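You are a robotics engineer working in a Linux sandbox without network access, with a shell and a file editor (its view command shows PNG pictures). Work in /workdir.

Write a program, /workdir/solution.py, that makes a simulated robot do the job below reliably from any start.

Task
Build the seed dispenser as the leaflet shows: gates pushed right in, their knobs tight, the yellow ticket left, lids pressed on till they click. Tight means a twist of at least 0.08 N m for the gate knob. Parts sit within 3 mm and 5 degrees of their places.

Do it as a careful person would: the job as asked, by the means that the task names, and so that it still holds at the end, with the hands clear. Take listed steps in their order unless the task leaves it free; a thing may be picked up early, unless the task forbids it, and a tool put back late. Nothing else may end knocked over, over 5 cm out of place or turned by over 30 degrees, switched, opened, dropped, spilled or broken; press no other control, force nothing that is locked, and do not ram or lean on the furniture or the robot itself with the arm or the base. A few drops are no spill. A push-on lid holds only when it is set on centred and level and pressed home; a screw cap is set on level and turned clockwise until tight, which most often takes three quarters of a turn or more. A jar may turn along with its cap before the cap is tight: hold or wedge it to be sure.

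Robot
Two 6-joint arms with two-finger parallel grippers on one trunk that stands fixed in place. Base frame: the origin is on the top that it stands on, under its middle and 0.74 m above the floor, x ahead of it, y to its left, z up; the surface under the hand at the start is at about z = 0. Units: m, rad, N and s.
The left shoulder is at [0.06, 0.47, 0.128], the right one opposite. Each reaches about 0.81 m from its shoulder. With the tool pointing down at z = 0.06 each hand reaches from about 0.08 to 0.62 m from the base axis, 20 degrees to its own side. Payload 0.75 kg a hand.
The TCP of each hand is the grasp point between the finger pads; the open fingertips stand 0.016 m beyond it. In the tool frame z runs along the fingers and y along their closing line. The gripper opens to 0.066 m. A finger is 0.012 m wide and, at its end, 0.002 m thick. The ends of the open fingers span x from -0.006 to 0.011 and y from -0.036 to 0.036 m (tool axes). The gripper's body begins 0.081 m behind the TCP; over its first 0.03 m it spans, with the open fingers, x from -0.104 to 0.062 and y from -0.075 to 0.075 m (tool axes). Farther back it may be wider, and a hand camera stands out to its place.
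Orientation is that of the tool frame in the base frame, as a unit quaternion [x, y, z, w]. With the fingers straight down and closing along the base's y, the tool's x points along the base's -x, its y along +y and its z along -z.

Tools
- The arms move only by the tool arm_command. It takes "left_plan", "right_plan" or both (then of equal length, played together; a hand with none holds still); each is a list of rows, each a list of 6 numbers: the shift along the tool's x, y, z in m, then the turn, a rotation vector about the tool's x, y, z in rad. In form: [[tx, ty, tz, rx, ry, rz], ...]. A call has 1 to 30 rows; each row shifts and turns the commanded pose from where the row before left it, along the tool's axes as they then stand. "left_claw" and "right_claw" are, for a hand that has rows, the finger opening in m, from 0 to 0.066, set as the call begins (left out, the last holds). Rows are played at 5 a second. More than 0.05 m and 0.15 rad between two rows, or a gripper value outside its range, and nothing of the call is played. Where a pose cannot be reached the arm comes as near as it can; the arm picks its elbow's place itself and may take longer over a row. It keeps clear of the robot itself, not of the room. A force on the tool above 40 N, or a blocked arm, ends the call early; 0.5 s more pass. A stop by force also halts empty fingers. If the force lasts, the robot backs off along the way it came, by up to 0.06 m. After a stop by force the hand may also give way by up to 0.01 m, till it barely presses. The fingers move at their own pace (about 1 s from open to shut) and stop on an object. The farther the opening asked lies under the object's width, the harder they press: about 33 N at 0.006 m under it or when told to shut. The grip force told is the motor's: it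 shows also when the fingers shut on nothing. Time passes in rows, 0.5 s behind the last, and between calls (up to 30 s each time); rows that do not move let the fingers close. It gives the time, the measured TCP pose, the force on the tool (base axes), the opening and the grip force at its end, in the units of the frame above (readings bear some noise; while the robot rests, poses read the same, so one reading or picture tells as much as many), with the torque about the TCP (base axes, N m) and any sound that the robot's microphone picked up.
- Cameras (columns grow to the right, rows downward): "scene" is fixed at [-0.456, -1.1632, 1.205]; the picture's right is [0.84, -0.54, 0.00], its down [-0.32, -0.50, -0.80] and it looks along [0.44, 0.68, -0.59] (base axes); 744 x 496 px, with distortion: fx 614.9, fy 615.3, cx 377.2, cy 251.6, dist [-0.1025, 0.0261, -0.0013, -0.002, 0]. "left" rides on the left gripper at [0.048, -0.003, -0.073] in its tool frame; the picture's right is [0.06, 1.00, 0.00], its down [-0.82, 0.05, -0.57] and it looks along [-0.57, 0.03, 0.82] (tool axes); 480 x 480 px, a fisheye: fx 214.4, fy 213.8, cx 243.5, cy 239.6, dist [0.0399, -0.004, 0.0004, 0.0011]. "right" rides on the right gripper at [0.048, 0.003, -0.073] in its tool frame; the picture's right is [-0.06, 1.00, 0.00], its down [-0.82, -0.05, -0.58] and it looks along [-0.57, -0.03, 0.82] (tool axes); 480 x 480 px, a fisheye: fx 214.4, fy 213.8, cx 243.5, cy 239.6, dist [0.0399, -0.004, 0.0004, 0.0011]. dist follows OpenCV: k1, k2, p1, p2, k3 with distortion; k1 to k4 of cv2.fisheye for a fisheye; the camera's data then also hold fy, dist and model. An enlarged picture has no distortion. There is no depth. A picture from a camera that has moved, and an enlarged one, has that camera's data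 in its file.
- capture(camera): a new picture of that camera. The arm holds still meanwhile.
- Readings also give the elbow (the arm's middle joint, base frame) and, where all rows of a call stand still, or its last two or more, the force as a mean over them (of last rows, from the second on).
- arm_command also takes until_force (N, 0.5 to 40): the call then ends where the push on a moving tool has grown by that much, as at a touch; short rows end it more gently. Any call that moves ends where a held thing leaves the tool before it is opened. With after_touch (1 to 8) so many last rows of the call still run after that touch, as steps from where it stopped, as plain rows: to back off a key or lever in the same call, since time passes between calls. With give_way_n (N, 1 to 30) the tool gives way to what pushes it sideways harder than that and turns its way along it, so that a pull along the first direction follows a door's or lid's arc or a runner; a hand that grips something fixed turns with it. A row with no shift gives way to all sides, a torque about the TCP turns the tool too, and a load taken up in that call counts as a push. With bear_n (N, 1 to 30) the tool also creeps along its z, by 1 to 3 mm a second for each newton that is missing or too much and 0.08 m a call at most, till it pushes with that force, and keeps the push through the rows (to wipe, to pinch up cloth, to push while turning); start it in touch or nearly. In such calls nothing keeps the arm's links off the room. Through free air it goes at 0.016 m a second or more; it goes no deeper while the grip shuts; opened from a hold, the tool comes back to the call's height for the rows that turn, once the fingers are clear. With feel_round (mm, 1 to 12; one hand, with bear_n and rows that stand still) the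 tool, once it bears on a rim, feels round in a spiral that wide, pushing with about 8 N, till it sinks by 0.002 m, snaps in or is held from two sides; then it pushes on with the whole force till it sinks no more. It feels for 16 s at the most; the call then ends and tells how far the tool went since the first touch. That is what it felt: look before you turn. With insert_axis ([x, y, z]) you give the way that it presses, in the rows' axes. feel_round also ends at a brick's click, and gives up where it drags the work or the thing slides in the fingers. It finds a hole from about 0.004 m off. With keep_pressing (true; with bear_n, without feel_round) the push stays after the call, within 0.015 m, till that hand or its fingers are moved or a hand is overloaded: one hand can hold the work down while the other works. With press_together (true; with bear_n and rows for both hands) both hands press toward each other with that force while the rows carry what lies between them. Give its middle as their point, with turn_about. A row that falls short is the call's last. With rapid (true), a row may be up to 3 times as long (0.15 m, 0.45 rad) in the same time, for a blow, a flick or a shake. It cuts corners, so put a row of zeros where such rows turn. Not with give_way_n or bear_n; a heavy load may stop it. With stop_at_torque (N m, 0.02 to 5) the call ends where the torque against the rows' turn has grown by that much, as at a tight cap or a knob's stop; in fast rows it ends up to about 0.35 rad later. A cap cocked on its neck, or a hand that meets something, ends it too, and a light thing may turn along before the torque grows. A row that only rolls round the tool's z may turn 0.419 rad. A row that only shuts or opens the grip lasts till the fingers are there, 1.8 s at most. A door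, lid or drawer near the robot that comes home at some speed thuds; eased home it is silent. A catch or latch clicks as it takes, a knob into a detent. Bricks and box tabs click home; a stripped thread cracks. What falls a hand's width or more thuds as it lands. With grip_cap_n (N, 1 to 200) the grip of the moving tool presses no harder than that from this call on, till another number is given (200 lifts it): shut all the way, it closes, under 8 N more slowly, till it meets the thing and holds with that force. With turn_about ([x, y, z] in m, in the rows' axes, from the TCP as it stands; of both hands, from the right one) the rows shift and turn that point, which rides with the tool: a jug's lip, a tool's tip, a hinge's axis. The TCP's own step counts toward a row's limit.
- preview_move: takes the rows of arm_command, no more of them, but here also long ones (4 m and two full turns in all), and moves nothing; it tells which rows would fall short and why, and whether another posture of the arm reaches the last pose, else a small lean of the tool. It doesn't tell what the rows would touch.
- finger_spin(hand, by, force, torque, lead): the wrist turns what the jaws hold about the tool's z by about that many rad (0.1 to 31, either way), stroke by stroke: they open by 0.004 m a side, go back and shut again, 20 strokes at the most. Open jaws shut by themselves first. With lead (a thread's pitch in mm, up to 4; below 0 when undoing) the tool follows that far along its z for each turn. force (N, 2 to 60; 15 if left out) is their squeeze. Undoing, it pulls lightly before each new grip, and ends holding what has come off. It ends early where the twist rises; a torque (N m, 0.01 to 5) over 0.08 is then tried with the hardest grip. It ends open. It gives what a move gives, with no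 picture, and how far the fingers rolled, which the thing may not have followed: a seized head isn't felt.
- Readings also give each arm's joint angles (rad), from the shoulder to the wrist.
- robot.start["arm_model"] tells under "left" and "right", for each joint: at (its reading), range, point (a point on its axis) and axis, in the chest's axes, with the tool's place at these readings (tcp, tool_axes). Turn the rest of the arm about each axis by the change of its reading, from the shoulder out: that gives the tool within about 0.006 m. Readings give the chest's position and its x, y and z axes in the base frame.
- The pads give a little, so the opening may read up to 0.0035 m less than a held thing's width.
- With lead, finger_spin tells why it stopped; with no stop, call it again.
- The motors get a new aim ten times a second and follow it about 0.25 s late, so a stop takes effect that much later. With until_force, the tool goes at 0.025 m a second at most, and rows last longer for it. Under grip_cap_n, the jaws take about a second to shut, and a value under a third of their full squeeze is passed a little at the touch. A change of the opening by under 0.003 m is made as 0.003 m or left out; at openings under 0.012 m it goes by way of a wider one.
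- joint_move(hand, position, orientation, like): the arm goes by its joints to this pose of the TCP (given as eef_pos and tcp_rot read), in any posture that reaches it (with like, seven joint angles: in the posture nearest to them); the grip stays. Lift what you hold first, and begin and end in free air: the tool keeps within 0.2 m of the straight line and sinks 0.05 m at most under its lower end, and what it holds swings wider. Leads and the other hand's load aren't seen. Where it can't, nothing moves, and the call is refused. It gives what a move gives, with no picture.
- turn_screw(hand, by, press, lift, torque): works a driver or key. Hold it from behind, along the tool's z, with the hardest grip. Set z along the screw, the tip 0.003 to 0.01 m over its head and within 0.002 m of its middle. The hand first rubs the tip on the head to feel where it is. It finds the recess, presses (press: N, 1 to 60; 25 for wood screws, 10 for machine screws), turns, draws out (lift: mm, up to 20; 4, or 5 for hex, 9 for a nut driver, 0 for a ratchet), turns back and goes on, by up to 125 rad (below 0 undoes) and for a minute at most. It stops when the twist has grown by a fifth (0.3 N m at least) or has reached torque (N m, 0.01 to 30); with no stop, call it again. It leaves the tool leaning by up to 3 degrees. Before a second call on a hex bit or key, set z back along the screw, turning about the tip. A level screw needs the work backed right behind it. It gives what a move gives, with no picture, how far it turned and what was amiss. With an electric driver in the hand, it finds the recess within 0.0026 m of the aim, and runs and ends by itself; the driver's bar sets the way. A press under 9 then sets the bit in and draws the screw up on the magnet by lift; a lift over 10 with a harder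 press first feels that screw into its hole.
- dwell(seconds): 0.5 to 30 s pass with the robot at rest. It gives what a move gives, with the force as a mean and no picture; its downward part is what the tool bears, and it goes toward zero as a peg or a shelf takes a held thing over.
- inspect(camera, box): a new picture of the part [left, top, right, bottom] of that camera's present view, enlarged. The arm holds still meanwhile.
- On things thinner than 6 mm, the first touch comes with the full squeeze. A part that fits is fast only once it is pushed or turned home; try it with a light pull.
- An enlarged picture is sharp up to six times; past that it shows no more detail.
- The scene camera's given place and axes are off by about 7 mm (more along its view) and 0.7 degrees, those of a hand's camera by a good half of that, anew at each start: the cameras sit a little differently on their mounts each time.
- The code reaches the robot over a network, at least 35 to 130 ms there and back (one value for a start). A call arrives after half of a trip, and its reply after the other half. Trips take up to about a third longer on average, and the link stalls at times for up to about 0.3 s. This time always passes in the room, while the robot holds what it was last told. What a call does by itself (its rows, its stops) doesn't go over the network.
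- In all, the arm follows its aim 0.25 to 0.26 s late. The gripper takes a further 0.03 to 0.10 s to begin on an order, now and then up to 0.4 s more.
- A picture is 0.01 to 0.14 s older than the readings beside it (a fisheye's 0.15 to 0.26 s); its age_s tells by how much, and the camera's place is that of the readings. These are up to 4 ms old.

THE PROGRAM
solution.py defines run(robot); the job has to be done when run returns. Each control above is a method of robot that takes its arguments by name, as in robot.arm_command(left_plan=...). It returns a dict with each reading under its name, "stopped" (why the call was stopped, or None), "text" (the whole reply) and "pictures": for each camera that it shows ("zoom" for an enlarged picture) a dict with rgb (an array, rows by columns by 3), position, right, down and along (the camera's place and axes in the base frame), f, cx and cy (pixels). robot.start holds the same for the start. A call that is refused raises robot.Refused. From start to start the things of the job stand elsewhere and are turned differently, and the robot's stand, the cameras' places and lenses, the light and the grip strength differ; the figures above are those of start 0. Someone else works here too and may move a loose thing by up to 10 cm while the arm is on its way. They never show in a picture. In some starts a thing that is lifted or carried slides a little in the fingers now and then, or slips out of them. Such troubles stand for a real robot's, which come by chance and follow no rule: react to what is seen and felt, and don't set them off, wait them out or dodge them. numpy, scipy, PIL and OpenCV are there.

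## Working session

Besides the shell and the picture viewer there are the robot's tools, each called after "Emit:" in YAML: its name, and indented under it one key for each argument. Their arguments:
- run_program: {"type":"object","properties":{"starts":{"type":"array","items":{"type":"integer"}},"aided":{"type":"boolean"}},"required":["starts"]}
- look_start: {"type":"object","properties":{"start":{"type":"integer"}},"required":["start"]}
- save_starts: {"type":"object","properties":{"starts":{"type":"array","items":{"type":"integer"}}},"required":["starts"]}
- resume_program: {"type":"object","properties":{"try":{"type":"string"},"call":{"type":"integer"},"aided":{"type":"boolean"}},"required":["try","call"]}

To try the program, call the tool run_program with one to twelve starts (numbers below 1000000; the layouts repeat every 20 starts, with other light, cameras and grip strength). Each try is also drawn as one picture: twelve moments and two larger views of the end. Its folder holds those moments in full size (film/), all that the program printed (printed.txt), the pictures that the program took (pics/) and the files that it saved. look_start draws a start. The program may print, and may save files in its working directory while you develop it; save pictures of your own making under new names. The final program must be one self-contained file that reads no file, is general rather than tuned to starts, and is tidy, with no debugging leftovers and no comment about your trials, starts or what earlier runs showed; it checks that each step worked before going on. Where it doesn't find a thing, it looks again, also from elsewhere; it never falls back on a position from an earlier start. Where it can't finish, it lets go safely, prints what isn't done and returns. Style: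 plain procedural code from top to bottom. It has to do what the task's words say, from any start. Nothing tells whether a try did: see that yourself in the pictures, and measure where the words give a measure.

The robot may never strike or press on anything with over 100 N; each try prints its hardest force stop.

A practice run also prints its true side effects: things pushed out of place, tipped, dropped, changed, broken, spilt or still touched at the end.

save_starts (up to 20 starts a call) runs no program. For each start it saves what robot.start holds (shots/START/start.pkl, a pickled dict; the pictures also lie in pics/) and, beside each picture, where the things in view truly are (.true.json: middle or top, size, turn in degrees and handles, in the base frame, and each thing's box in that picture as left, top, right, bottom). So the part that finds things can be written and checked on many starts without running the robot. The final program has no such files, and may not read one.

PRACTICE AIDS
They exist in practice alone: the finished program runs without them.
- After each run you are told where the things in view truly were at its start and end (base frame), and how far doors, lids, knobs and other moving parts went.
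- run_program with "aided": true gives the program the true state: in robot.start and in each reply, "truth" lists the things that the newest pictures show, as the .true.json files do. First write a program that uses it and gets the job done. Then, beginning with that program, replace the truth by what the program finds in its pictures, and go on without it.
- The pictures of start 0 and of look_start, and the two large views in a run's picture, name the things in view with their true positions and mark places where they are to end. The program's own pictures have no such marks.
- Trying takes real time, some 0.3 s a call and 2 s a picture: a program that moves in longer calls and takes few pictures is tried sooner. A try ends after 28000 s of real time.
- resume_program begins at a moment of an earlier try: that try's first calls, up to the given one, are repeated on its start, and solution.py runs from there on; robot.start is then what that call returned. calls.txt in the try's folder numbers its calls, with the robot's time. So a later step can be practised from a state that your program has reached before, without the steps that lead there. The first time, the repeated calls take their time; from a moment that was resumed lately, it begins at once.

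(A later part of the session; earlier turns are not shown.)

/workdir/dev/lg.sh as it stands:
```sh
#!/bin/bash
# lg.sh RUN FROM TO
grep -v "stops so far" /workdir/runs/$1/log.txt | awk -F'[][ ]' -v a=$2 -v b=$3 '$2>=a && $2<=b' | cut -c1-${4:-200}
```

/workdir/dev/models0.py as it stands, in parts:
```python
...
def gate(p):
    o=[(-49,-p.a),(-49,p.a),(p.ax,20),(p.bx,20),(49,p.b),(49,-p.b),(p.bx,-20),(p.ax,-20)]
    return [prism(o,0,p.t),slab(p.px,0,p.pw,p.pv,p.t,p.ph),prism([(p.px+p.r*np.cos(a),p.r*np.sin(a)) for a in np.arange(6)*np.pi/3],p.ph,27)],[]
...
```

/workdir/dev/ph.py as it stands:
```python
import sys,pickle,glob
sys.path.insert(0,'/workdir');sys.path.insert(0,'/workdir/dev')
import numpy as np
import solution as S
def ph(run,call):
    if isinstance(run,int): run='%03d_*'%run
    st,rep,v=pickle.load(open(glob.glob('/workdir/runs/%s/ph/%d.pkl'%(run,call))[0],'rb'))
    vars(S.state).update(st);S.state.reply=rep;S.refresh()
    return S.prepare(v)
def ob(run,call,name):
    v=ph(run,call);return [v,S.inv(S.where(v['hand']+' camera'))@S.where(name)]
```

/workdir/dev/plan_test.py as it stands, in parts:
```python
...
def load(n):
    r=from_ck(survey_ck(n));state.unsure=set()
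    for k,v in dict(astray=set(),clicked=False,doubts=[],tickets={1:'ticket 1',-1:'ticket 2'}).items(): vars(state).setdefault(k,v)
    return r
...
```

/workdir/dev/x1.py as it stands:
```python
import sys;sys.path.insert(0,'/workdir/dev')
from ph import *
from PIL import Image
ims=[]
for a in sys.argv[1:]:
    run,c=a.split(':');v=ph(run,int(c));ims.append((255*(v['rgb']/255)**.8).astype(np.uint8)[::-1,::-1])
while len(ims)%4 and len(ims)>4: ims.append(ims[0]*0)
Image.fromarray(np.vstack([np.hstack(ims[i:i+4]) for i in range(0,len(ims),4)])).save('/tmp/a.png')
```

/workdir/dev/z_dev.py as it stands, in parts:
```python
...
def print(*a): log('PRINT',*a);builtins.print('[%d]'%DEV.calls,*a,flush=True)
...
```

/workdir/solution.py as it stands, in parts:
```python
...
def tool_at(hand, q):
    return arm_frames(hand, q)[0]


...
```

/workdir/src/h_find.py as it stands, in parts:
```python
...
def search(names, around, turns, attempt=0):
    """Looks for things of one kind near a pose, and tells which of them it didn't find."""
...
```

View /tmp/a.png

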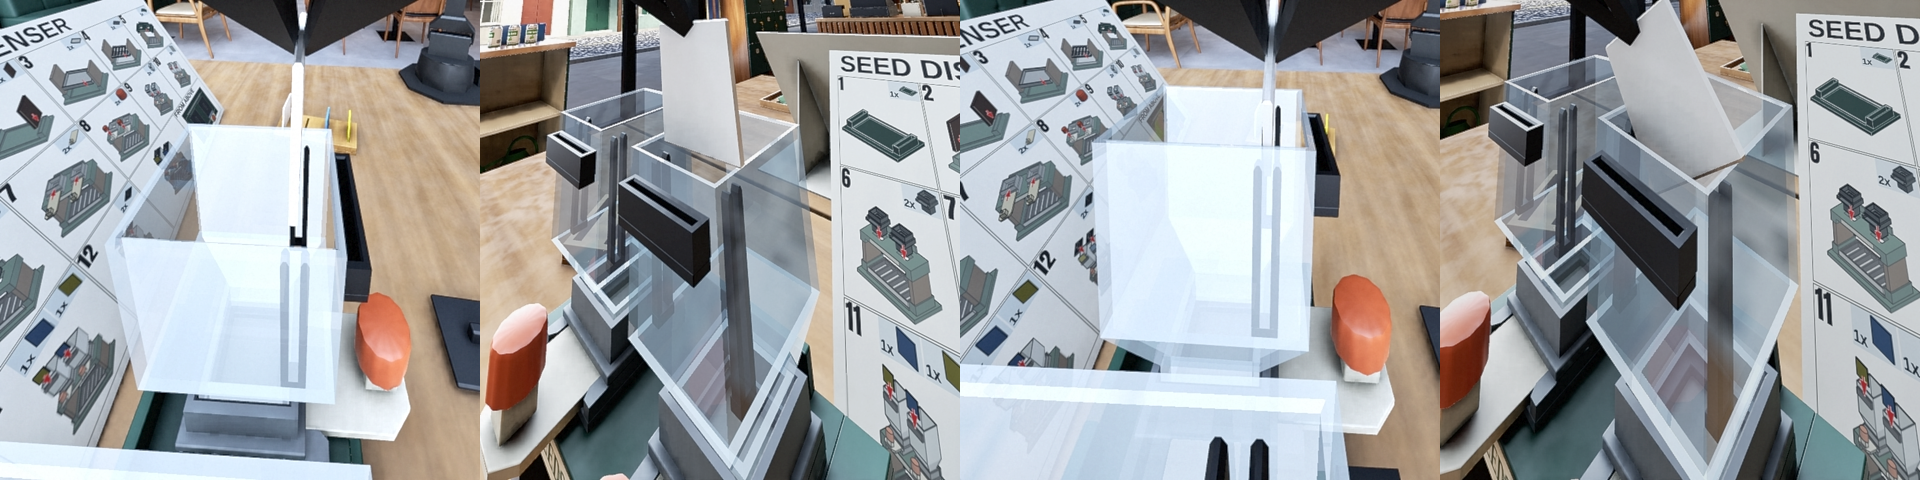

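```bash
cd /workdir && dev/lg.sh 033_start49 396 404 170 | grep -v guesses | head -24; echo; dev/lg.sh 033_start42 602 604 170 | head; echo; dev/lg.sh 033_start57 425 452 150 | grep "mv go\|LOOK\|SITS\|SHIFT" | head -40; dev/lg.sh 033_start57 520 527 150 | head -12; python dev/x1.py 033_start49:402 033_start49:403 033_start42:604 033_start57:452
```

```text
[396 534s]     mv go 56.5 aside [ 0.  -3.6  0.2] turn [-0.4  0.5 -0.5] F [-3.3, -4.8, 3.8] M [0.15, 0.0, 0.18] e [-1.8 -1.7 -0.1 -1.2 -0.5 -0.9] op 14.8
[397 536s]     mv go 56.3 aside [ 0.  -3.8 -0.2] turn [-0.4  0.4 -0.7] F [-11.0, 0.3, 5.8] M [0.22, -0.05, 0.23] e [-2.6 -0.1 -0.5 -1.5 -0.3 -1.3] op 14.8
[398 536s]     mv go 56.3 aside [ 0.  -4.1 -2.8] turn [-0.1  0.7 -1.3] F [-15.2, 2.5, 3.2] M [-0.09, -0.25, 0.23] e [-3.8  0.  -1.2 -1.8  0.  -1.4] op 14.8
[399 537s]     mv go 55.0 aside [ 0.  -4.7 -2.9] turn [ 0.6  1.3 -1.4] F [-21.2, 5.9, 3.9] M [-0.11, -0.12, 0.31] e [-5.1 -0.4 -1.1 -2.2 -0.8 -1.9] op 14.8
[399 537s] ENTER gate 1 False go 55.0 aside [ 0.  -4.7 -2.9] turn [ 0.6  1.3 -1.4]
[400 538s]     mv go 45.2 aside [ 0.  -2.7  2.6] turn [-0.5  0.4 -1.8] F [-14.1, -3.3, 2.0] M [0.06, 0.1, 0.09] e [-5.3 -1.2 -1.2 -2.6 -0.5 -0.7] op 14.8
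[400 538s] ENTER gate 1 True go 45.2 aside [ 0.  -2.7  2.6] turn [-0.5  0.4 -1.8]
[400 538s] ENTER gate 1 True go 45.2 aside [ 0.  -2.7  2.6] turn [-0.5  0.4 -1.8]
[401 541s]     mv go 54.7 aside [ 0.  -6.3  0.7] turn [-0.4  1.3 -1.2] F [-4.4, -0.5, -0.4] M [0.04, 0.31, 0.17] e [-1.  -0.8 -0.7 -0.8 -0.3 -1.4] op 14.8
[403 541s]   NO MATCH #291 l ['foot', 'pan'] (np.float64(0.22), 502)
[403 541s]   NO MATCH #292 l ['spout 2'] (np.float64(0.2), 408)
[403 541s]   NO MATCH #293 r ['foot', 'pan'] (np.float64(0.21), 1456)
[403 541s]   NO MATCH #294 r ['spout 2'] (np.float64(0.11), 511)
[403 541s] PRINT Trouble: the dispenser is not where it was.
[403 541s] RECOVER {'left': (['gate 1'], 0.0148), 'right': ([], 0.0659)} {'foot'}
[403 541s] CHECKPOINT trouble call 403 real 646 cpu 66
[404 543s]     mv go 55.2 aside [ 0.  -7.2  0.6] turn [-0.6  1.3 -1.3] F [-1.3, -1.3, 0.1] M [0.13, 0.03, 0.04] e [-0.1 -0.8 -0.5 -0.2  0.2 -0. ] op 14.8

[604 862s]   accept #357 l foot m=0.52 n=1093 d [-0.7  0.2 -0.4  0.  -0.2  0.4] sd [1.3 1.3 0.8 0.2 0.2 0.3]
[604 862s]   accept #358 l gate 2 m=0.58 n=108 d [-0.9 -0.1  0.5 -0.1 -0.2  0.1] sd [2.5 0.5 0.5 0.4 0.3 0.8]
[604 862s]   LOOK knob 2 False go 0.0 aside [0. 0. 0.] turn [0. 0. 0.]
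[604 862s] PRINT Trouble: the knob is not in its place.
[604 862s] RECOVER {'left': ([], 0.042), 'right': ([], 0.066)} set()
[604 862s] CHECKPOINT trouble call 604 real 1105 cpu 92

[425 588s]     mv go 53.8 aside [ 0.  -1.1  1.6] turn [ 0.3 -0.  -0.3] F [1.9, -3.4, 0.6] M [0.06, 0.1, 0.06] e [-0.3 -1.8  0.3 -0.2 -0.3 -0. ] op 14.
[426 589s]     mv go 53.0 aside [ 0.  -0.6  0. ] turn [ 0.2 -0.1 -0.3] F [1.4, -4.3, 2.5] M [-0.02, -0.15, 0.01] e [-0.4 -1.9  0.5  0.  -0.4 -0. ] op 
[427 590s]     mv go 53.2 aside [ 0.  -0.8 -1.1] turn [ 0.1  0.  -0. ] F [-4.0, 1.9, 4.4] M [0.17, -0.18, 0.12] e [-0.7 -0.2 -0.  -0.1 -0.2 -0.6] op 1
[428 591s]     mv go 53.4 aside [ 0.  -0.4 -4. ] turn [ 0.9  0.7 -0.6] F [-8.5, 5.7, 1.6] M [-0.08, -0.26, 0.1] e [-1.3 -0.4 -0.4 -0.2 -0.5 -0.6] op 1
[429 592s]     mv go 47.0 aside [ 0.  -1.  -1.6] turn [ 0.6  0.7 -0. ] F [-10.6, 6.4, 2.0] M [-0.1, -0.23, 0.22] e [-1.6 -0.6 -0.4 -0.6 -0.6 -1.1] op 
[430 593s]     mv go 46.7 aside [ 0.  -1.2 -1.2] turn [0.4 0.8 0.1] F [-7.4, 1.8, -2.0] M [0.11, 0.1, 0.25] e [-1.8 -1.9 -0.4 -1.  -1.  -1.4] op 14.8
[431 594s]     mv go 49.2 aside [ 0.  -0.  -0.2] turn [0.9 1.2 0. ] F [-4.9, 3.7, -1.4] M [-0.08, -0.06, 0.07] e [-0.2 -0.9 -0.2 -0.1 -0.3 -0.4] op 14
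[433 594s]   LOOK gate 1 True go 48.6 aside [ 0.  -0.   1.7] turn [ 0.7 -2.4 -0.4]
[434 597s]     mv go 47.4 aside [ 0.  -1.1 -0.8] turn [ 0.5 -1.  -0.2] F [-3.1, 5.3, 0.5] M [-0.11, -0.23, 0.05] e [-0.3 -0.8  0.2  0.3 -0.3 -0.5] op 
[435 598s]     mv go 45.0 aside [ 0.  -2.1 -3.1] turn [ 0.7 -0.4  0.2] F [-9.0, 8.4, 3.1] M [-0.09, -0.2, 0.26] e [-0.8 -0.2 -0.5 -0.4 -0.3 -1.4] op 1
[436 599s]     mv go 45.0 aside [ 0.  -1.7 -3.2] turn [ 0.8 -0.3  0.2] F [0.1, 0.8, 1.5] M [-0.14, -0.13, 0.09] e [ 0.  -0.9 -0.4 -0.1  0.4 -0.3] op 1
[438 599s]   LOOK gate 1 True go 44.7 aside [ 0.  -0.7 -1.7] turn [ 0.6 -2.4  0.4]
[439 601s]     mv go 48.9 aside [0.  0.4 0.3] turn [ 0.7 -0.8 -0. ] F [-2.9, 3.1, -2.4] M [-0.04, -0.09, -0.02] e [-0.2 -1.  -0.3  0.2 -0.  -0.4] op 1
[440 603s]     mv go 41.9 aside [ 0.  -0.2 -0.9] turn [ 0.6 -0.4  0.1] F [-5.1, 6.0, 1.0] M [-0.11, -0.21, 0.09] e [-0.3 -0.4 -0.4 -0.3 -0.  -0.6] op 
[441 604s]     mv go 35.3 aside [ 0.  -0.7 -1.4] turn [ 0.7 -0.3  0.4] F [-7.3, 7.5, 3.1] M [-0.11, -0.2, 0.17] e [-0.5 -0.3 -0.7 -0.4  0.  -1.2] op 1
[442 605s]     mv go 28.4 aside [ 0.  -1.4 -1. ] turn [ 0.7 -0.   0.4] F [-9.0, 7.4, 1.6] M [-0.16, -0.05, 0.2] e [-0.7 -0.2 -0.7 -0.6 -0.1 -1.3] op 1
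[443 606s]     mv go 18.8 aside [ 0.  -1.1 -1.1] turn [ 0.6 -0.2  0.2] F [-8.4, 8.4, 3.1] M [-0.13, -0.07, 0.18] e [-0.6 -0.1 -0.9 -0.5  0.1 -1. ] op 
[444 608s]     mv go 8.6 aside [ 0.  -0.8 -0.9] turn [ 0.5 -0.2  0. ] F [-8.0, 6.9, 2.7] M [-0.13, -0.05, 0.12] e [-0.5 -0.2 -0.8 -0.5  0.1 -0.7] op 1
[445 609s]     mv go 0.7 aside [ 0.  -1.  -0.7] turn [ 0.6 -0.1 -0.1] F [-8.4, 6.9, 3.0] M [-0.12, -0.05, 0.13] e [-0.6 -0.2 -0.7 -0.5 -0.1 -0.7] op 1
[446 610s]     mv go 0.6 aside [ 0.  -0.9 -0.9] turn [ 0.2  0.1 -0. ] F [1.6, -4.4, 2.1] M [0.16, 0.2, 0.11] e [-0.7 -2.2 -0.2 -0.2 -0.5 -0.8] op 14.8
[447 611s]     mv go -1.0 aside [ 0.  -1.6  3.7] turn [-0.1 -0.1  0.1] F [-9.9, 8.3, -4.6] M [0.04, 0.22, 0.19] e [-1.  -1.4 -0.7 -0.4 -0.4 -1.2] op 1
[448 612s]     mv go -1.9 aside [ 0.  -1.7  5.8] turn [-0.2 -0.2  0.1] F [-11.1, 10.3, -3.9] M [0.08, 0.2, 0.17] e [-1.  -1.2 -0.6 -0.4 -0.6 -1.3] op 
[449 613s]     mv go -2.1 aside [ 0.  -1.7  5.9] turn [-0.2 -0.2  0.1] F [-10.1, 8.5, -3.8] M [0.03, 0.15, 0.17] e [-1.1 -1.1 -0.8 -0.4 -0.4 -1.4] op 
[450 614s]     mv go -1.2 aside [ 0.  -0.9  6.2] turn [ 0. -0. -0.] F [-3.6, 5.1, -2.5] M [-0.05, -0.04, -0.02] e [-0.  -0.9 -0.4 -0.1  0.2 -0.2] op 1
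[452 614s]   SHIFTED gate 1 [-1.   0.3 -1.5  1.3  3.1  0.1]
[452 614s]   LOOK gate 1 True go -0.1 aside [ 0.  -0.9  4.4] turn [1.  2.9 0.4]
[452 614s]   SITS gate 1 False (0.0015,) proud 0.1 go -0.1 aside [ 0.  -0.9  4.4] turn [1.  2.9 0.4]
[520 683s]     mv go 0.8 aside [ 0.  -2.6  0.9] turn [-0.2 -0.4 -0.3] F [-4.4, 2.7, 4.1] M [-0.06, -0.04, -0.04] e [-0.9 -0.4  0.1 -0.  -0.   0.1] op 
[521 684s]     mv go 0.3 aside [ 0. -3.  1.] turn [-0.1 -0.1 -0.3] F [-10.5, 8.5, 5.0] M [-0.11, -0.12, 0.05] e [-1.1  0.  -0.7 -0.3  0.1 -0.2] op 14.
[522 686s]     mv go 0.3 aside [ 0. -3.  1.] turn [ 0.2 -0.1 -0.2] F [0.8, -1.0, 8.6] M [-0.01, 0.17, 0.04] e [-0.1 -1.2 -0.1 -0.2 -0.4 -0.1] op 14.8
[524 686s]   accept #380 l foot m=0.55 n=998 d [-0.4  0.4  0.5  0.1  0.1 -0.1] sd [0.7 0.8 0.6 0.2 0.2 0.2]
[524 686s]   accept #381 l spout 1 m=0.57 n=264 d [ 0.3 -0.1 -0.2  0.  -0.1  0. ] sd [0.3 0.3 0.3 0.2 0.1 0.2]
[524 686s]   accept #382 r foot m=0.57 n=853 d [ 0.1 -0.3  0.   0.1  0.1  0.1] sd [0.3 0.3 0.2 0.1 0.1 0.1]
[524 686s]   accept #383 r spout 1 m=0.67 n=299 d [ 0.4 -0.5  0.   0.2  0.1  0.1] sd [0.2 0.2 0.2 0.1 0.1 0.1]
[524 686s]   accept #384 l gate 1 m=0.56 n=133 d [ 0.1 -0.2 -0.  -0.1 -0.   0.1] sd [0.2 0.2 0.2 0.2 0.2 0.3]
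[524 686s]   accept #385 r gate 1 m=0.52 n=157 d [-0.4  0.4 -0.2  0.  -0.2 -0.2] sd [0.3 0.3 0.3 0.2 0.2 0.3]
[524 686s]   LOOK gate 1 True go 0.2 aside [ 0.  -2.8  0.7] turn [-0.  -0.2 -0.3]
[524 686s]   SITS gate 1 True (0.0015,) proud 0.4 go 0.2 aside [ 0.  -2.8  0.7] turn [-0.  -0.2 -0.3]
[526 689s] PRINT Trouble: the left arm can't reach where it has to.
```

View /tmp/a.png

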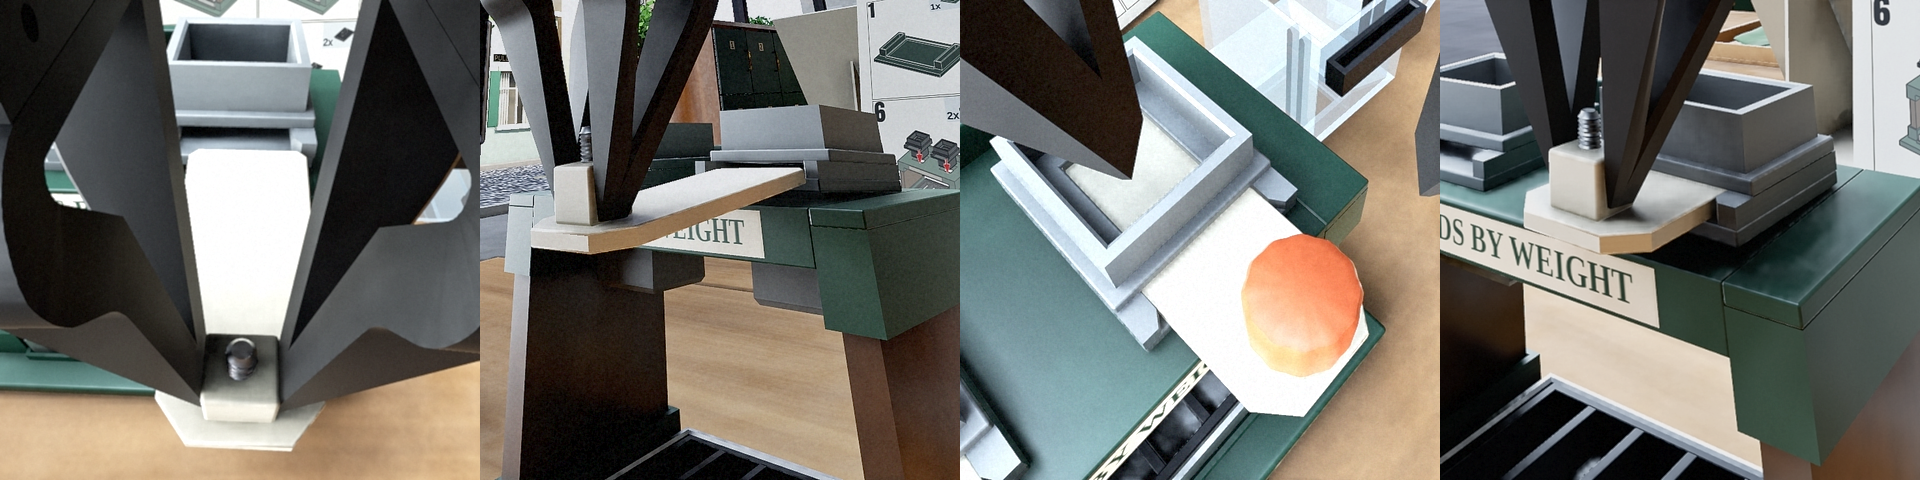

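```bash
cd /workdir && python - <<'E'
import re,glob
for d in sorted(glob.glob('runs/033_start*')):
    on=False;row=[]
    for l in open(d+'/log.txt'):
        if 'holding gate' in l: on=True;row=[];t=l.split()[0]
        if on:
            m=re.search(r'mv go (\S+) aside \[(.*?)\].* F \[(.*?)\].* e \[(.*?)\]',l)
            if m and float(m.group(1))<72:
                a=m.group(2).split();e=m.group(4).split();row.append('%.0f(%.0f,%.0f|%.1f)'%(float(m.group(1)),float(a[1]),float(a[2]),float(e[1])))
            m=re.search(r'LOOK gate.* go (\S+) aside \[(.*?)\] turn \[(.*?)\]',l)
            if m and float(m.group(1))<75: a=m.group(2).split();row.append('L[%.0f,%.0f,p%.0f]'%(float(a[1]),float(a[2]),float(m.group(3).split()[1])))
            if 'SITS' in l or 'Trouble' in l or (row and row[-1][0]!='L' and float(row[-1].split('(')[0])<38): on=False;print(d[-2:],t,' '.join(row).replace('-0,','0,').replace('-0|','0|').replace('-0]','0]'))
E
dev/lg.sh 033_start49 386 396 170 | grep "mv go\|LOOK\|gate"
```

```text
42 [388 70(1,2|-0.3) L[1,2,p0] 65(0,3|-0.3) 62(-1,2|-0.4) 56(0,2|-0.4) 56(-1,2|-0.5) 54(-1,1|-0.6) 51(-1,1|-0.6) 51(-1,0|-0.6) 48(0,-1|-0.2) 44(0,-1|-0.0) 45(1,-1|-0.9) L[1,0,p-1] 46(1,0|-0.2) 38(0,0|-0.2) 29(0,0|-0.2)
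42 [438 69(1,2|-0.2) L[1,2,p0] 66(1,0|-0.0) 61(0,3|-0.1) 58(0,3|-0.1) 55(0,2|-0.2) 55(0,1|-0.1) 53(-1,0|-0.1) 53(-2,0|-0.1) 46(1,0|-0.0) 43(0,0|0.0) 43(1,0|-0.8) L[1,0,p0] 43(0,0|-0.2) 36(-1,0|0.1)
45 [412 69(0,2|0.2) L[0,2,p0] 65(0,3|0.1) 61(0,3|0.2) 57(0,3|0.1) 56(0,2|0.1) 54(0,0|0.1) 53(-1,0|0.1) 52(-2,0|0.1) 46(0,0|0.1) 45(0,0|0.2) 45(0,0|-0.9) L[1,0,p0] 45(2,0|-0.2) 39(1,0|0.1) 30(1,0|0.0)
45 [461 69(0,2|-0.1) L[0,2,p0] 65(0,2|-0.1) 61(-1,4|-0.2) 57(0,2|-0.3) 55(0,2|-0.3) 54(1,2|-0.2) 53(0,0|-0.2) 52(0,0|0.1) 47(0,0|0.3) 43(0,0|0.3) 43(0,0|-0.7) L[0,0,p0] 43(1,0|-0.0) 37(1,0|0.3)
46 [415 70(0,3|-0.1) L[0,3,p0] 66(2,0|-0.0) 61(-1,2|-0.1) 56(0,3|-0.3) 56(0,3|-0.1) 53(-1,2|-0.1) 53(-1,0|-0.2) 53(-2,0|-0.2) 52(-2,0|0.1) 40(3,0|0.2) 39(3,0|-0.8) L[3,0,p0] 40(1,0|0.2) 34(-1,0|-0.2)
46 [465 69(1,2|-0.2) L[1,2,p0] 66(1,0|-0.0) 61(0,4|0.0) 56(-1,4|-0.1) 55(-1,3|-0.1) 52(-1,1|-0.3) 52(-1,0|-0.3) 52(-1,0|-0.1) 49(1,-1|-0.0) 44(0,-1|-0.1) 43(0,-1|-0.7) L[0,0,p-1] 44(0,0|-0.0) 36(-1,0|-0.0)
48 [436 70(0,-1|-0.6) L[0,-2,p0] 64(1,1|-0.7) 61(0,0|-0.9) 56(0,3|-1.0) 56(0,3|-1.0) 53(-1,2|-1.0) 53(-1,0|-1.9) 53(-1,0|-1.8) 48(1,-4|-0.4) 44(1,-3|-0.6) 45(1,-2|-0.9) L[1,0,p-2] 44(-1,-1|-0.4) 37(-1,-1|-0.3)
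48 [485 69(1,0|-0.4) L[2,0,p0] 65(0,1|-0.5) 61(0,3|-0.4) 56(0,2|-0.5) 56(0,1|-0.4) 54(0,1|-0.4) 53(-1,0|-0.4) 53(-1,-1|-0.2) 45(0,-2|-0.5) 42(0,-2|-0.7) 42(0,-1|-0.9) L[0,0,p-2] 42(-1,0|-0.3) 34(-2,-1|-0.4)
49 [382 68(-1,2|-0.6) L[-1,2,p0] 66(-1,1|-0.7) 61(1,0|-0.6) 60(0,0|-0.5) 58(-3,0|-0.6) 56(-4,0|-1.7) 56(-4,0|-1.7) 56(-4,0|-0.1) 56(-4,-3|0.0) 55(-5,-3|-0.4) 45(-3,3|-1.2) 55(-6,1|-0.8)
49 [414 70(0,3|-0.3) L[0,3,p0] 65(0,2|-0.4) 61(0,3|-0.3) 58(-1,4|-0.3) 54(0,2|-0.5) 54(-1,1|-0.6) 51(-1,1|-0.7) 50(-1,0|-0.6) 49(-1,-2|-0.2) 46(1,-2|-0.1) 44(1,-2|-0.9) L[1,-1,p-2] 44(0,0|-0.3) 39(0,0|0.0) 29(0,0|-0.0)
49 [465 69(0,0|-0.3) L[0,0,p0] 65(0,3|-0.4) 62(0,2|-0.4) 57(-1,2|-0.5) 54(-1,3|-0.8) 52(-1,2|-1.3) 52(-1,0|-1.2) 52(-1,-1|-0.1) 50(0,-4|-0.0) 44(2,-3|-0.3) 44(2,-3|-0.6) L[1,-3,p0] 43(0,-3|-0.4) 40(-2,-3|-0.0) 35(-4,-2|0.1)
50 [369 70(1,2|-0.4) L[0,2,p0] 66(2,1|-0.1) 61(0,3|-0.1) 56(0,3|-0.2) 56(0,2|-0.2) 53(0,2|-0.1) 52(-2,0|-0.1) 52(-1,0|-0.1) 48(0,-1|0.1) 44(1,-1|-0.1) 44(1,-1|-0.7) L[1,-1,p-1] 44(0,-1|-0.2) 37(-1,-1|-0.1)
50 [418 70(1,2|-0.0) L[1,2,p0] 65(-1,3|-0.0) 60(0,2|-0.1) 57(-1,3|-0.1) 55(0,3|0.0) 54(-1,0|-0.1) 52(0,0|-0.1) 52(0,0|0.0) 47(0,-1|0.1) 43(0,-1|-0.1) 43(0,-1|-0.6) L[0,0,p0] 43(0,0|-0.1) 35(0,0|0.1)
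52 [374 68(1,3|-0.0) L[1,3,p0] 66(-1,3|0.1) 61(1,2|0.0) 57(-1,3|-0.1) 55(0,3|-0.1) 54(-2,2|-0.1) 53(-1,0|-0.1) 52(-1,0|0.2) 47(1,-2|0.2) 44(2,-1|0.1) 44(1,-1|-0.8) L[1,0,p-2] 46(0,1|-0.1) 37(1,1|-0.0)
52 [426 69(0,2|0.2) L[0,2,p0] 64(-1,4|0.3) 62(0,3|0.4) 57(1,2|0.5) 55(-1,1|0.2) 53(-1,2|0.1) 52(-1,1|0.2) 51(0,0|0.3) 49(0,-1|0.6) 43(1,-1|0.6) 43(0,-1|-0.6) L[0,0,p-1] 44(1,0|0.2) 38(0,1|0.4) 29(0,1|0.4)
54 [407 69(0,2|-0.4) L[0,2,p0] 66(0,3|-0.1) 61(0,3|-0.2) 56(0,4|-0.2) 55(0,1|-0.4) 54(0,1|-0.3) 53(-1,1|-0.3) 49(-1,1|-0.1) 49(-1,0|0.0) 44(0,0|0.0) 44(0,1|-0.8) L[0,1,p0] 44(0,1|-0.7) 34(0,0|-0.2)
54 [456 69(1,2|-0.3) L[1,2,p0] 65(-1,3|-0.4) 61(1,3|-0.1) 57(-1,2|-0.2) 55(-1,2|-0.4) 53(-1,2|-0.4) 52(-1,0|-0.4) 51(-1,0|-0.1) 50(0,-1|0.1) 44(1,-1|0.2) 43(1,0|-0.7) L[1,0,p-1] 42(0,0|-0.1) 34(0,0|-0.1)
57 [392 69(0,2|-0.4) L[0,2,p0] 65(-1,2|-0.5) 61(0,2|-0.8) 60(0,0|-0.6) 58(-2,1|-0.8) 57(-3,1|-0.9) 57(-3,-1|-1.6) 57(-4,-1|-0.2) 56(-4,-1|-0.4) 56(-5,-1|-0.2) 52(-6,0|-0.4) 54(-5,-1|-0.9) L[-4,0,p0] 70(1,1|-0.5) L[0,1,p0] 65(-1,1|-0.6) 60(1,2|-0.4) 57(0,2|-0.5) 55(-1,2|-0.8) 54(-1,2|-1.8) 53(-1,0|-1.9) 53(-1,-1|-0.2) 53(0,-4|-0.4) 47(-1,-2|-0.6) 47(-1,-1|-1.9) 49(0,0|-0.9) L[0,2,p-2] 47(-1,-1|-0.8) 45(-2,-3|-0.2) 45(-2,-3|-0.9) L[-1,-2,p-2] 49(0,0|-1.0) 42(0,-1|-0.4) 35(-1,-1|-0.3)
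57 [458 70(0,-1|-0.6) L[0,-1,p0] 65(0,1|-0.5) 60(0,2|-0.6) 57(-1,1|-0.7) 54(0,1|-1.8) 54(0,2|-1.8) 53(-1,-2|-0.6) 53(0,-2|-0.7) 48(0,-2|-0.4) 43(1,-2|-0.7) 42(0,-2|-0.9) L[0,-1,p-2] 42(0,0|-0.2) 36(-2,-1|-0.6)
57 [546 69(1,2|-0.3) L[1,2,p0] 65(0,4|-0.3) 62(0,3|-0.2) 56(1,3|-0.3) 56(0,0|-0.5) 53(0,0|-0.5) 52(-1,1|-0.4) 51(-1,0|-0.2) 49(0,-1|-0.0) 43(0,-1|-0.1) 43(0,-1|-0.7) L[0,0,p-1] 43(-1,0|-0.4) 38(-2,-2|-0.2) 34(-4,-2|-0.1)
58 [368 69(0,2|-0.4) L[0,2,p0] 65(0,4|-0.2) 61(-1,3|-0.3) 57(0,2|-0.5) 55(0,1|-0.5) 54(0,1|-0.4) 53(-1,0|-0.3) 52(-1,0|-0.2) 46(0,0|-0.1) 43(0,-1|-0.4) 43(0,0|-0.9) L[0,0,p-1] 43(0,0|-0.3) 36(-1,0|-0.1)
58 [419 69(-1,2|-0.4) L[-1,2,p0] 65(0,2|-0.4) 61(1,2|-0.3) 57(0,2|-0.3) 55(0,1|-0.5) 54(-1,1|-0.5) 53(-1,0|-0.6) 50(-1,0|-0.1) 48(0,-1|-0.1) 44(0,-2|-0.1) 44(1,-2|-0.7) L[0,-1,p-1] 44(0,0|0.0) 35(-1,-1|-0.1)
59 [384 70(-2,3|-0.4) L[-2,2,p0] 64(1,3|-0.4) 60(0,3|-0.5) 58(-1,2|-0.4) 54(0,1|-0.5) 52(-1,1|-0.5) 52(-1,0|-0.6) 52(-1,0|-0.5) 49(1,-1|-0.1) 44(1,0|0.2) 44(2,0|-0.9) L[1,0,p0] 45(0,0|-0.1) 40(-1,0|-0.3) 30(-1,0|-0.3)
59 [434 68(2,1|0.2) L[2,1,p0] 63(-2,3|0.0) 61(-1,3|-0.1) 58(1,2|0.0) 55(-1,2|-0.0) 54(0,1|-0.1) 52(-1,1|-0.1) 50(0,0|0.0) 48(0,0|0.1) 45(0,-1|0.1) 45(-1,-1|-0.8) L[0,0,p-1] 46(0,0|-0.1) 40(1,0|0.2) 30(0,0|0.0)
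[386 525s]   accept #283 l gate 1 m=0.59 n=176 d [-0.  -0.   0.  -0.1 -0.  -0.2] sd [1.  0.3 1.3 0.5 1.2 0.4]
[386 525s]   accept #284 r gate 1 m=0.61 n=230 d [-0.3  0.1  0.2  0.6 -0.3 -0.1] sd [0.6 0.5 0.5 0.4 0.3 0.3]
[386 525s]   LOOK gate 1 True go 78.1 aside [ 0.  -1.4  2.3] turn [-0.   0.1  0.1]
[387 528s]     mv go 75.2 aside [ 0.  -0.   0.2] turn [0.3 0.3 0.2] F [-2.5, 3.5, -2.0] M [-0.08, 0.02, 0.03] e [-0.  -0.5 -0.7 -0.3 -0.1 -0.4] op 14.8
[388 528s]     mv go 68.3 aside [ 0.  -0.6  1.6] turn [0.2 0.3 0.1] F [-2.9, 3.8, -1.7] M [-0.13, -0.03, 0.0] e [ 0.1 -0.6 -0.6 -0.4  0.  -0.3] op 14.8
[390 528s]   accept #289 l gate 1 m=0.59 n=176 d [-0.  -0.  -0.  -0.1  0.2  0. ] sd [0.2 0.2 0.2 0.2 0.2 0.2]
[390 528s]   accept #290 r gate 1 m=0.59 n=232 d [-0.   0.   0.2  0.2 -0.3 -0. ] sd [0.3 0.3 0.2 0.2 0.2 0.2]
[390 528s]   LOOK gate 1 True go 68.7 aside [ 0.  -0.7  1.6] turn [0.3 0.3 0.2]
[391 530s]     mv go 66.3 aside [ 0.  -1.2  1.2] turn [ 0.6  0.2 -0.1] F [-2.9, 3.6, -1.4] M [-0.1, -0.1, 0.02] e [-0.3 -0.7 -0.5 -0.1 -0.1 -0.4] op 14.8
[392 531s]     mv go 61.2 aside [0.  0.6 0.2] turn [ 0.7  0.3 -0.2] F [-1.4, 4.8, -2.4] M [-0.08, -0.03, 0.0] e [-0.3 -0.6 -0.6  0.1 -0.1 -0.3] op 14.8
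[393 532s]     mv go 60.0 aside [ 0.  -0.1  0.5] turn [ 0.9  0.5 -0.2] F [-4.8, 5.2, -2.0] M [-0.05, -0.05, 0.09] e [-0.6 -0.5 -0.8  0.1 -0.3 -0.5] op 14.8
[394 533s]     mv go 58.0 aside [ 0.  -2.6  0.1] turn [ 0.3  0.8 -0.3] F [-5.2, 3.4, 1.3] M [0.12, 0.07, 0.13] e [-0.9 -0.6 -0.6 -0.5 -0.6 -0.5] op 14.8
[395 534s]     mv go 56.5 aside [ 0.  -3.8  0.3] turn [-0.2  0.5 -0.1] F [-2.1, -3.5, 2.0] M [0.18, 0.06, 0.15] e [-1.3 -1.7 -0.2 -0.9 -0.5 -0.9] op 14.8
[396 534s]     mv go 56.5 aside [ 0.  -3.6  0.2] turn [-0.4  0.5 -0.5] F [-3.3, -4.8, 3.8] M [0.15, 0.0, 0.18] e [-1.8 -1.7 -0.1 -1.2 -0.5 -0.9] op 14.8
```

```bash
cd /workdir && cat > /tmp/w/k1.py <<'E'
import sys,re,glob,pickle;sys.path.insert(0,'/workdir')
import numpy as np
from solution import *
np.set_printoptions(precision=1,suppress=True,linewidth=200)
for d in sorted(glob.glob('/workdir/runs/%s_start*'%sys.argv[1])):
    M=pickle.load(open(d+'/moves.pkl','rb'));L=open(d+'/log.txt').read().split('\n')
    for i,l in enumerate(L):
        m=re.match(r'\[(\d+) .*SITS gate.*proud (\S+)',l)
        if m and 'SITS knob' in L[i-1]:
            c=int(m.group(1));mv=[x for x in M if x[1]=='left' and c-11<=x[0]<=c]
            p0=tool_at('left',mv[-1][2])[:3,3]
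            print(d[-2:],c,'proud',m.group(2),' '.join('%d:%.1f/%.1f,%.0f,%.0f'%(x[0]-c,(tool_at('left',x[3])[0,3]-p0[0])*1e3,*((tool_at('left',x[4])[:3,3]-tool_at('left',x[3])[:3,3])*1e3)) for x in mv))
E
python /tmp/w/k1.py 033 | cut -c1-260
```

```text
42 638 proud 0.6 -8:-5.2/0.4,-0,10 -7:-3.2/2.9,1,4 -6:-1.2/2.9,1,-0 -5:-0.8/4.5,1,-1 -4:-0.8/0.9,-0,10 -3:-0.0/0.1,1,10 -2:0.0/0.1,1,10 -1:-2.6/0.9,-2,-3
42 758 proud 1.1 -8:-4.6/1.0,-1,7 -7:-2.6/3.5,0,3 -6:-1.0/3.9,0,2 -5:-1.1/5.6,0,1 -4:-1.0/0.8,-1,7 -3:-0.0/-0.2,0,7 -2:0.0/-0.2,0,7 -1:-1.8/-0.1,1,9
45 640 proud 0.9 -6:-1.0/-0.0,0,10 -5:-0.3/3.8,1,7 -4:-0.3/0.4,1,10 -3:-0.0/0.0,1,8 -2:0.0/0.0,1,8 -1:-2.4/0.8,-0,0
45 784 proud -0.3 -6:-0.9/0.3,-1,8 -5:-0.5/4.3,-0,4 -4:-0.5/0.0,-0,8 -3:-0.0/-0.5,0,8 -2:0.0/-0.5,0,8 -1:-0.7/0.0,1,10
46 629 proud 2.6 -6:0.2/-0.3,-1,9 -5:0.8/3.5,1,4 -4:0.7/-0.8,-1,10 -3:-0.0/-0.1,-1,9 -2:0.0/-0.1,-1,9 -1:-0.7/0.8,-2,-2
46 660 proud 0.2 -7:-2.2/1.5,-0,10 -6:-0.9/4.6,1,6 -5:-0.4/5.5,1,5 -4:-0.4/1.9,0,9 -3:-0.0/1.5,0,8 -2:0.0/1.5,0,8 -1:-1.0/0.5,-2,-2
46 783 proud 0.4 -6:-0.2/-0.3,-1,8 -5:0.1/3.9,-1,4 -4:-0.1/0.1,-1,7 -3:-0.0/0.0,-1,6 -2:0.0/0.0,-1,6 -1:0.3/0.5,1,8
48 668 proud 0.4 -6:-1.3/1.2,-1,11 -5:-0.6/5.0,1,4 -4:-0.8/2.3,-0,10 -3:-0.1/1.6,0,9 -2:0.0/1.6,0,9 -1:0.1/1.7,-1,-2
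48 815 proud 1.2 -6:-0.8/0.5,-1,8 -5:-0.1/4.3,0,4 -4:-0.5/0.9,-0,8 -3:-0.0/0.4,-1,7 -2:0.0/0.4,-1,7 -1:-2.3/0.2,-1,9
49 606 proud 0.5 -6:-0.8/0.4,0,9 -5:-0.1/4.2,1,7 -4:0.0/0.1,-1,9 -3:0.1/0.0,-1,8 -2:0.0/0.1,-1,8 -1:0.2/0.8,-1,0
49 743 proud 0.6 -7:-2.5/1.0,-1,7 -6:-1.0/4.1,0,3 -5:-0.3/4.9,1,2 -4:-0.5/1.3,-0,7 -3:-0.3/1.1,-0,7 -2:0.0/0.8,-1,6 -1:-1.3/0.3,-0,9
50 575 proud 1.0 -7:-2.9/1.7,-2,8 -6:-1.4/4.8,-1,6 -5:-1.1/5.9,-1,5 -4:-1.1/2.0,-3,8 -3:-0.1/1.0,-1,8 -2:0.0/0.9,-1,7 -1:-1.0/0.4,0,10
50 703 proud 2.2 -8:-3.2/1.8,-2,6 -7:-1.9/5.0,-1,4 -6:-1.0/5.4,-0,3 -5:-0.7/6.0,-0,3 -4:-1.1/2.3,-2,6 -3:-0.1/1.3,-1,5 -2:0.0/1.2,-0,5 -1:-0.9/0.9,0,7
50 737 proud 1.0 -7:-2.5/1.0,-1,6 -6:-0.5/3.5,0,3 -5:-0.1/5.1,1,3 -4:-0.2/1.3,-0,6 -3:-0.0/1.1,-0,5 -2:0.0/1.1,-0,5 -1:-0.9/-0.3,-1,7
52 582 proud -0.1 -11:-2.0/0.6,-0,-3 -6:-2.2/1.0,-0,9 -5:-1.7/5.0,0,7 -4:-1.6/1.1,-0,8 -3:-0.0/-0.5,2,8 -2:0.0/-0.5,2,8 -1:-3.3/-0.5,1,11
52 716 proud 1.9 -8:-4.8/1.3,-1,7 -7:-2.6/3.6,-0,4 -6:-1.4/4.8,-0,1 -5:-1.2/5.7,-0,1 -4:-1.0/1.2,-1,7 -3:-0.2/0.4,-1,7 -2:0.0/0.2,-1,7 -1:-1.9/-0.5,0,8
54 623 proud 1.0 -6:-2.5/2.2,-2,8 -5:-1.8/6.0,-1,7 -4:-1.8/2.5,-2,8 -3:-0.1/0.8,-0,8 -2:0.0/0.7,-0,8 -1:-0.9/-0.2,1,10
54 753 proud 0.4 -6:-2.0/1.3,-2,6 -5:-1.4/5.2,-1,5 -4:-1.5/1.5,-2,6 -3:0.0/0.0,-1,6 -2:0.0/0.0,-1,6 -1:-0.4/-0.6,1,7
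57 699 proud 2.5 -7:-0.8/-0.3,-1,9 -6:0.4/2.9,0,4 -5:0.6/4.1,0,4 -4:0.1/-0.4,0,9 -3:-0.1/-0.2,-0,7 -2:0.0/-0.3,-0,7 -1:-0.4/1.6,-2,-1
57 731 proud 0.8 -8:-3.3/0.7,-0,10 -7:-1.5/3.4,0,5 -6:-0.7/4.5,0,3 -5:-0.7/5.3,0,3 -4:-0.3/1.0,-0,9 -3:-0.0/0.7,-0,8 -2:0.0/0.7,-1,8 -1:-2.2/0.7,-2,1
57 860 proud 2.7 -8:-3.3/0.6,-1,7 -7:-1.6/3.3,1,3 -6:-0.7/4.2,0,2 -5:-0.0/4.5,1,1 -4:-0.1/0.2,-1,8 -3:-0.2/0.2,-0,7 -2:0.0/0.1,-1,7 -1:-1.7/0.3,1,7
57 896 proud 3.3 -11:-9.3/2.2,-1,8 -10:-6.4/3.7,-0,3 -9:-4.9/5.2,0,1 -8:-3.6/5.4,1,0 -7:-2.7/5.8,1,-0 -6:-1.8/5.8,2,-0 -5:-1.0/6.0,2,-1 -4:-1.2/2.5,-1,7 -3:-0.0/1.3,-0,6 -2:0.0/1.3,-0,6 -1:-1.7/-0.7,0,8
57 930 proud -0.1 -8:-5.6/0.7,-1,7 -7:-3.4/3.0,1,3 -6:-2.3/4.0,0,2 -5:-1.7/4.6,0,1 -4:-2.0/1.9,-0,8 -3:-0.0/-0.0,0,6 -2:0.0/-0.0,0,6 -1:-2.7/-1.0,-0,8
58 586 proud 6.3 -11:-7.2/1.3,-0,9 -10:-6.2/4.7,0,7 -9:-4.7/4.3,0,4 -8:-3.6/4.8,0,3 -7:-1.9/4.1,-0,1 -6:-0.9/5.0,0,1 -5:-0.5/5.5,0,0 -4:-0.4/1.1,-2,9 -3:-0.1/0.8,-0,9 -2:0.0/0.7,-0,8 -1:-0.6/-0.1,-1,-2
58 621 proud 2.4 -10:-7.9/0.2,-1,9 -9:-5.1/2.0,-0,5 -8:-4.2/3.9,-1,4 -7:-2.1/2.8,-0,2 -6:-0.7/3.5,0,1 -5:-0.2/4.3,0,1 -4:-0.2/0.2,-1,10 -3:-0.1/0.2,-0,8 -2:0.0/0.1,0,8 -1:-2.8/1.0,-0,1
58 659 proud 7.3 -11:-10.6/1.1,-1,10 -10:-7.8/2.8,-0,4 -9:-5.3/3.2,-0,1 -8:-3.0/3.4,0,-0 -7:-2.0/4.8,1,-0 -6:-1.1/4.9,1,-1 -5:-0.9/5.6,1,-1 -4:-0.5/0.8,-0,10 -3:-0.0/0.2,0,9 -2:0.0/0.2,0,8 -1:-2.3/0.5,-1,-2
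58 694 proud 1.8 -10:-9.0/1.3,-1,9 -9:-5.7/2.5,0,4 -8:-4.4/4.6,0,2 -7:-2.6/4.1,-0,0 -6:-1.4/4.7,1,0 -5:-1.1/5.7,1,0 -4:-0.4/0.9,-1,9 -3:-0.0/0.5,-0,9 -2:0.0/0.5,-0,9 -1:-1.4/-0.5,-2,4
58 835 proud -0.0 -8:-4.2/1.2,-1,7 -7:-2.0/3.5,-1,5 -6:-1.1/4.9,-0,3 -5:-0.8/5.4,0,3 -4:-1.3/1.7,-1,7 -3:-0.1/0.5,-1,6 -2:0.0/0.3,-0,6 -1:-2.1/-0.4,0,8
59 602 proud 2.0 -9:-8.6/1.1,-2,11 -8:-5.2/2.2,-1,4 -7:-3.4/3.7,-0,0 -6:-2.0/4.1,-0,0 -5:-1.5/5.0,-0,0 -4:-1.0/0.9,-2,11 -3:-0.2/0.1,-1,9 -2:0.0/-0.1,-0,9 -1:-1.3/1.0,-1,-2
59 729 proud 0.4 -7:-2.7/0.8,-1,8 -6:-0.6/3.1,1,4 -5:-0.4/5.0,1,4 -4:0.2/-0.0,-0,7 -3:-0.1/0.3,0,6 -2:0.0/0.2,0,6 -1:-0.1/0.8,0,3
```

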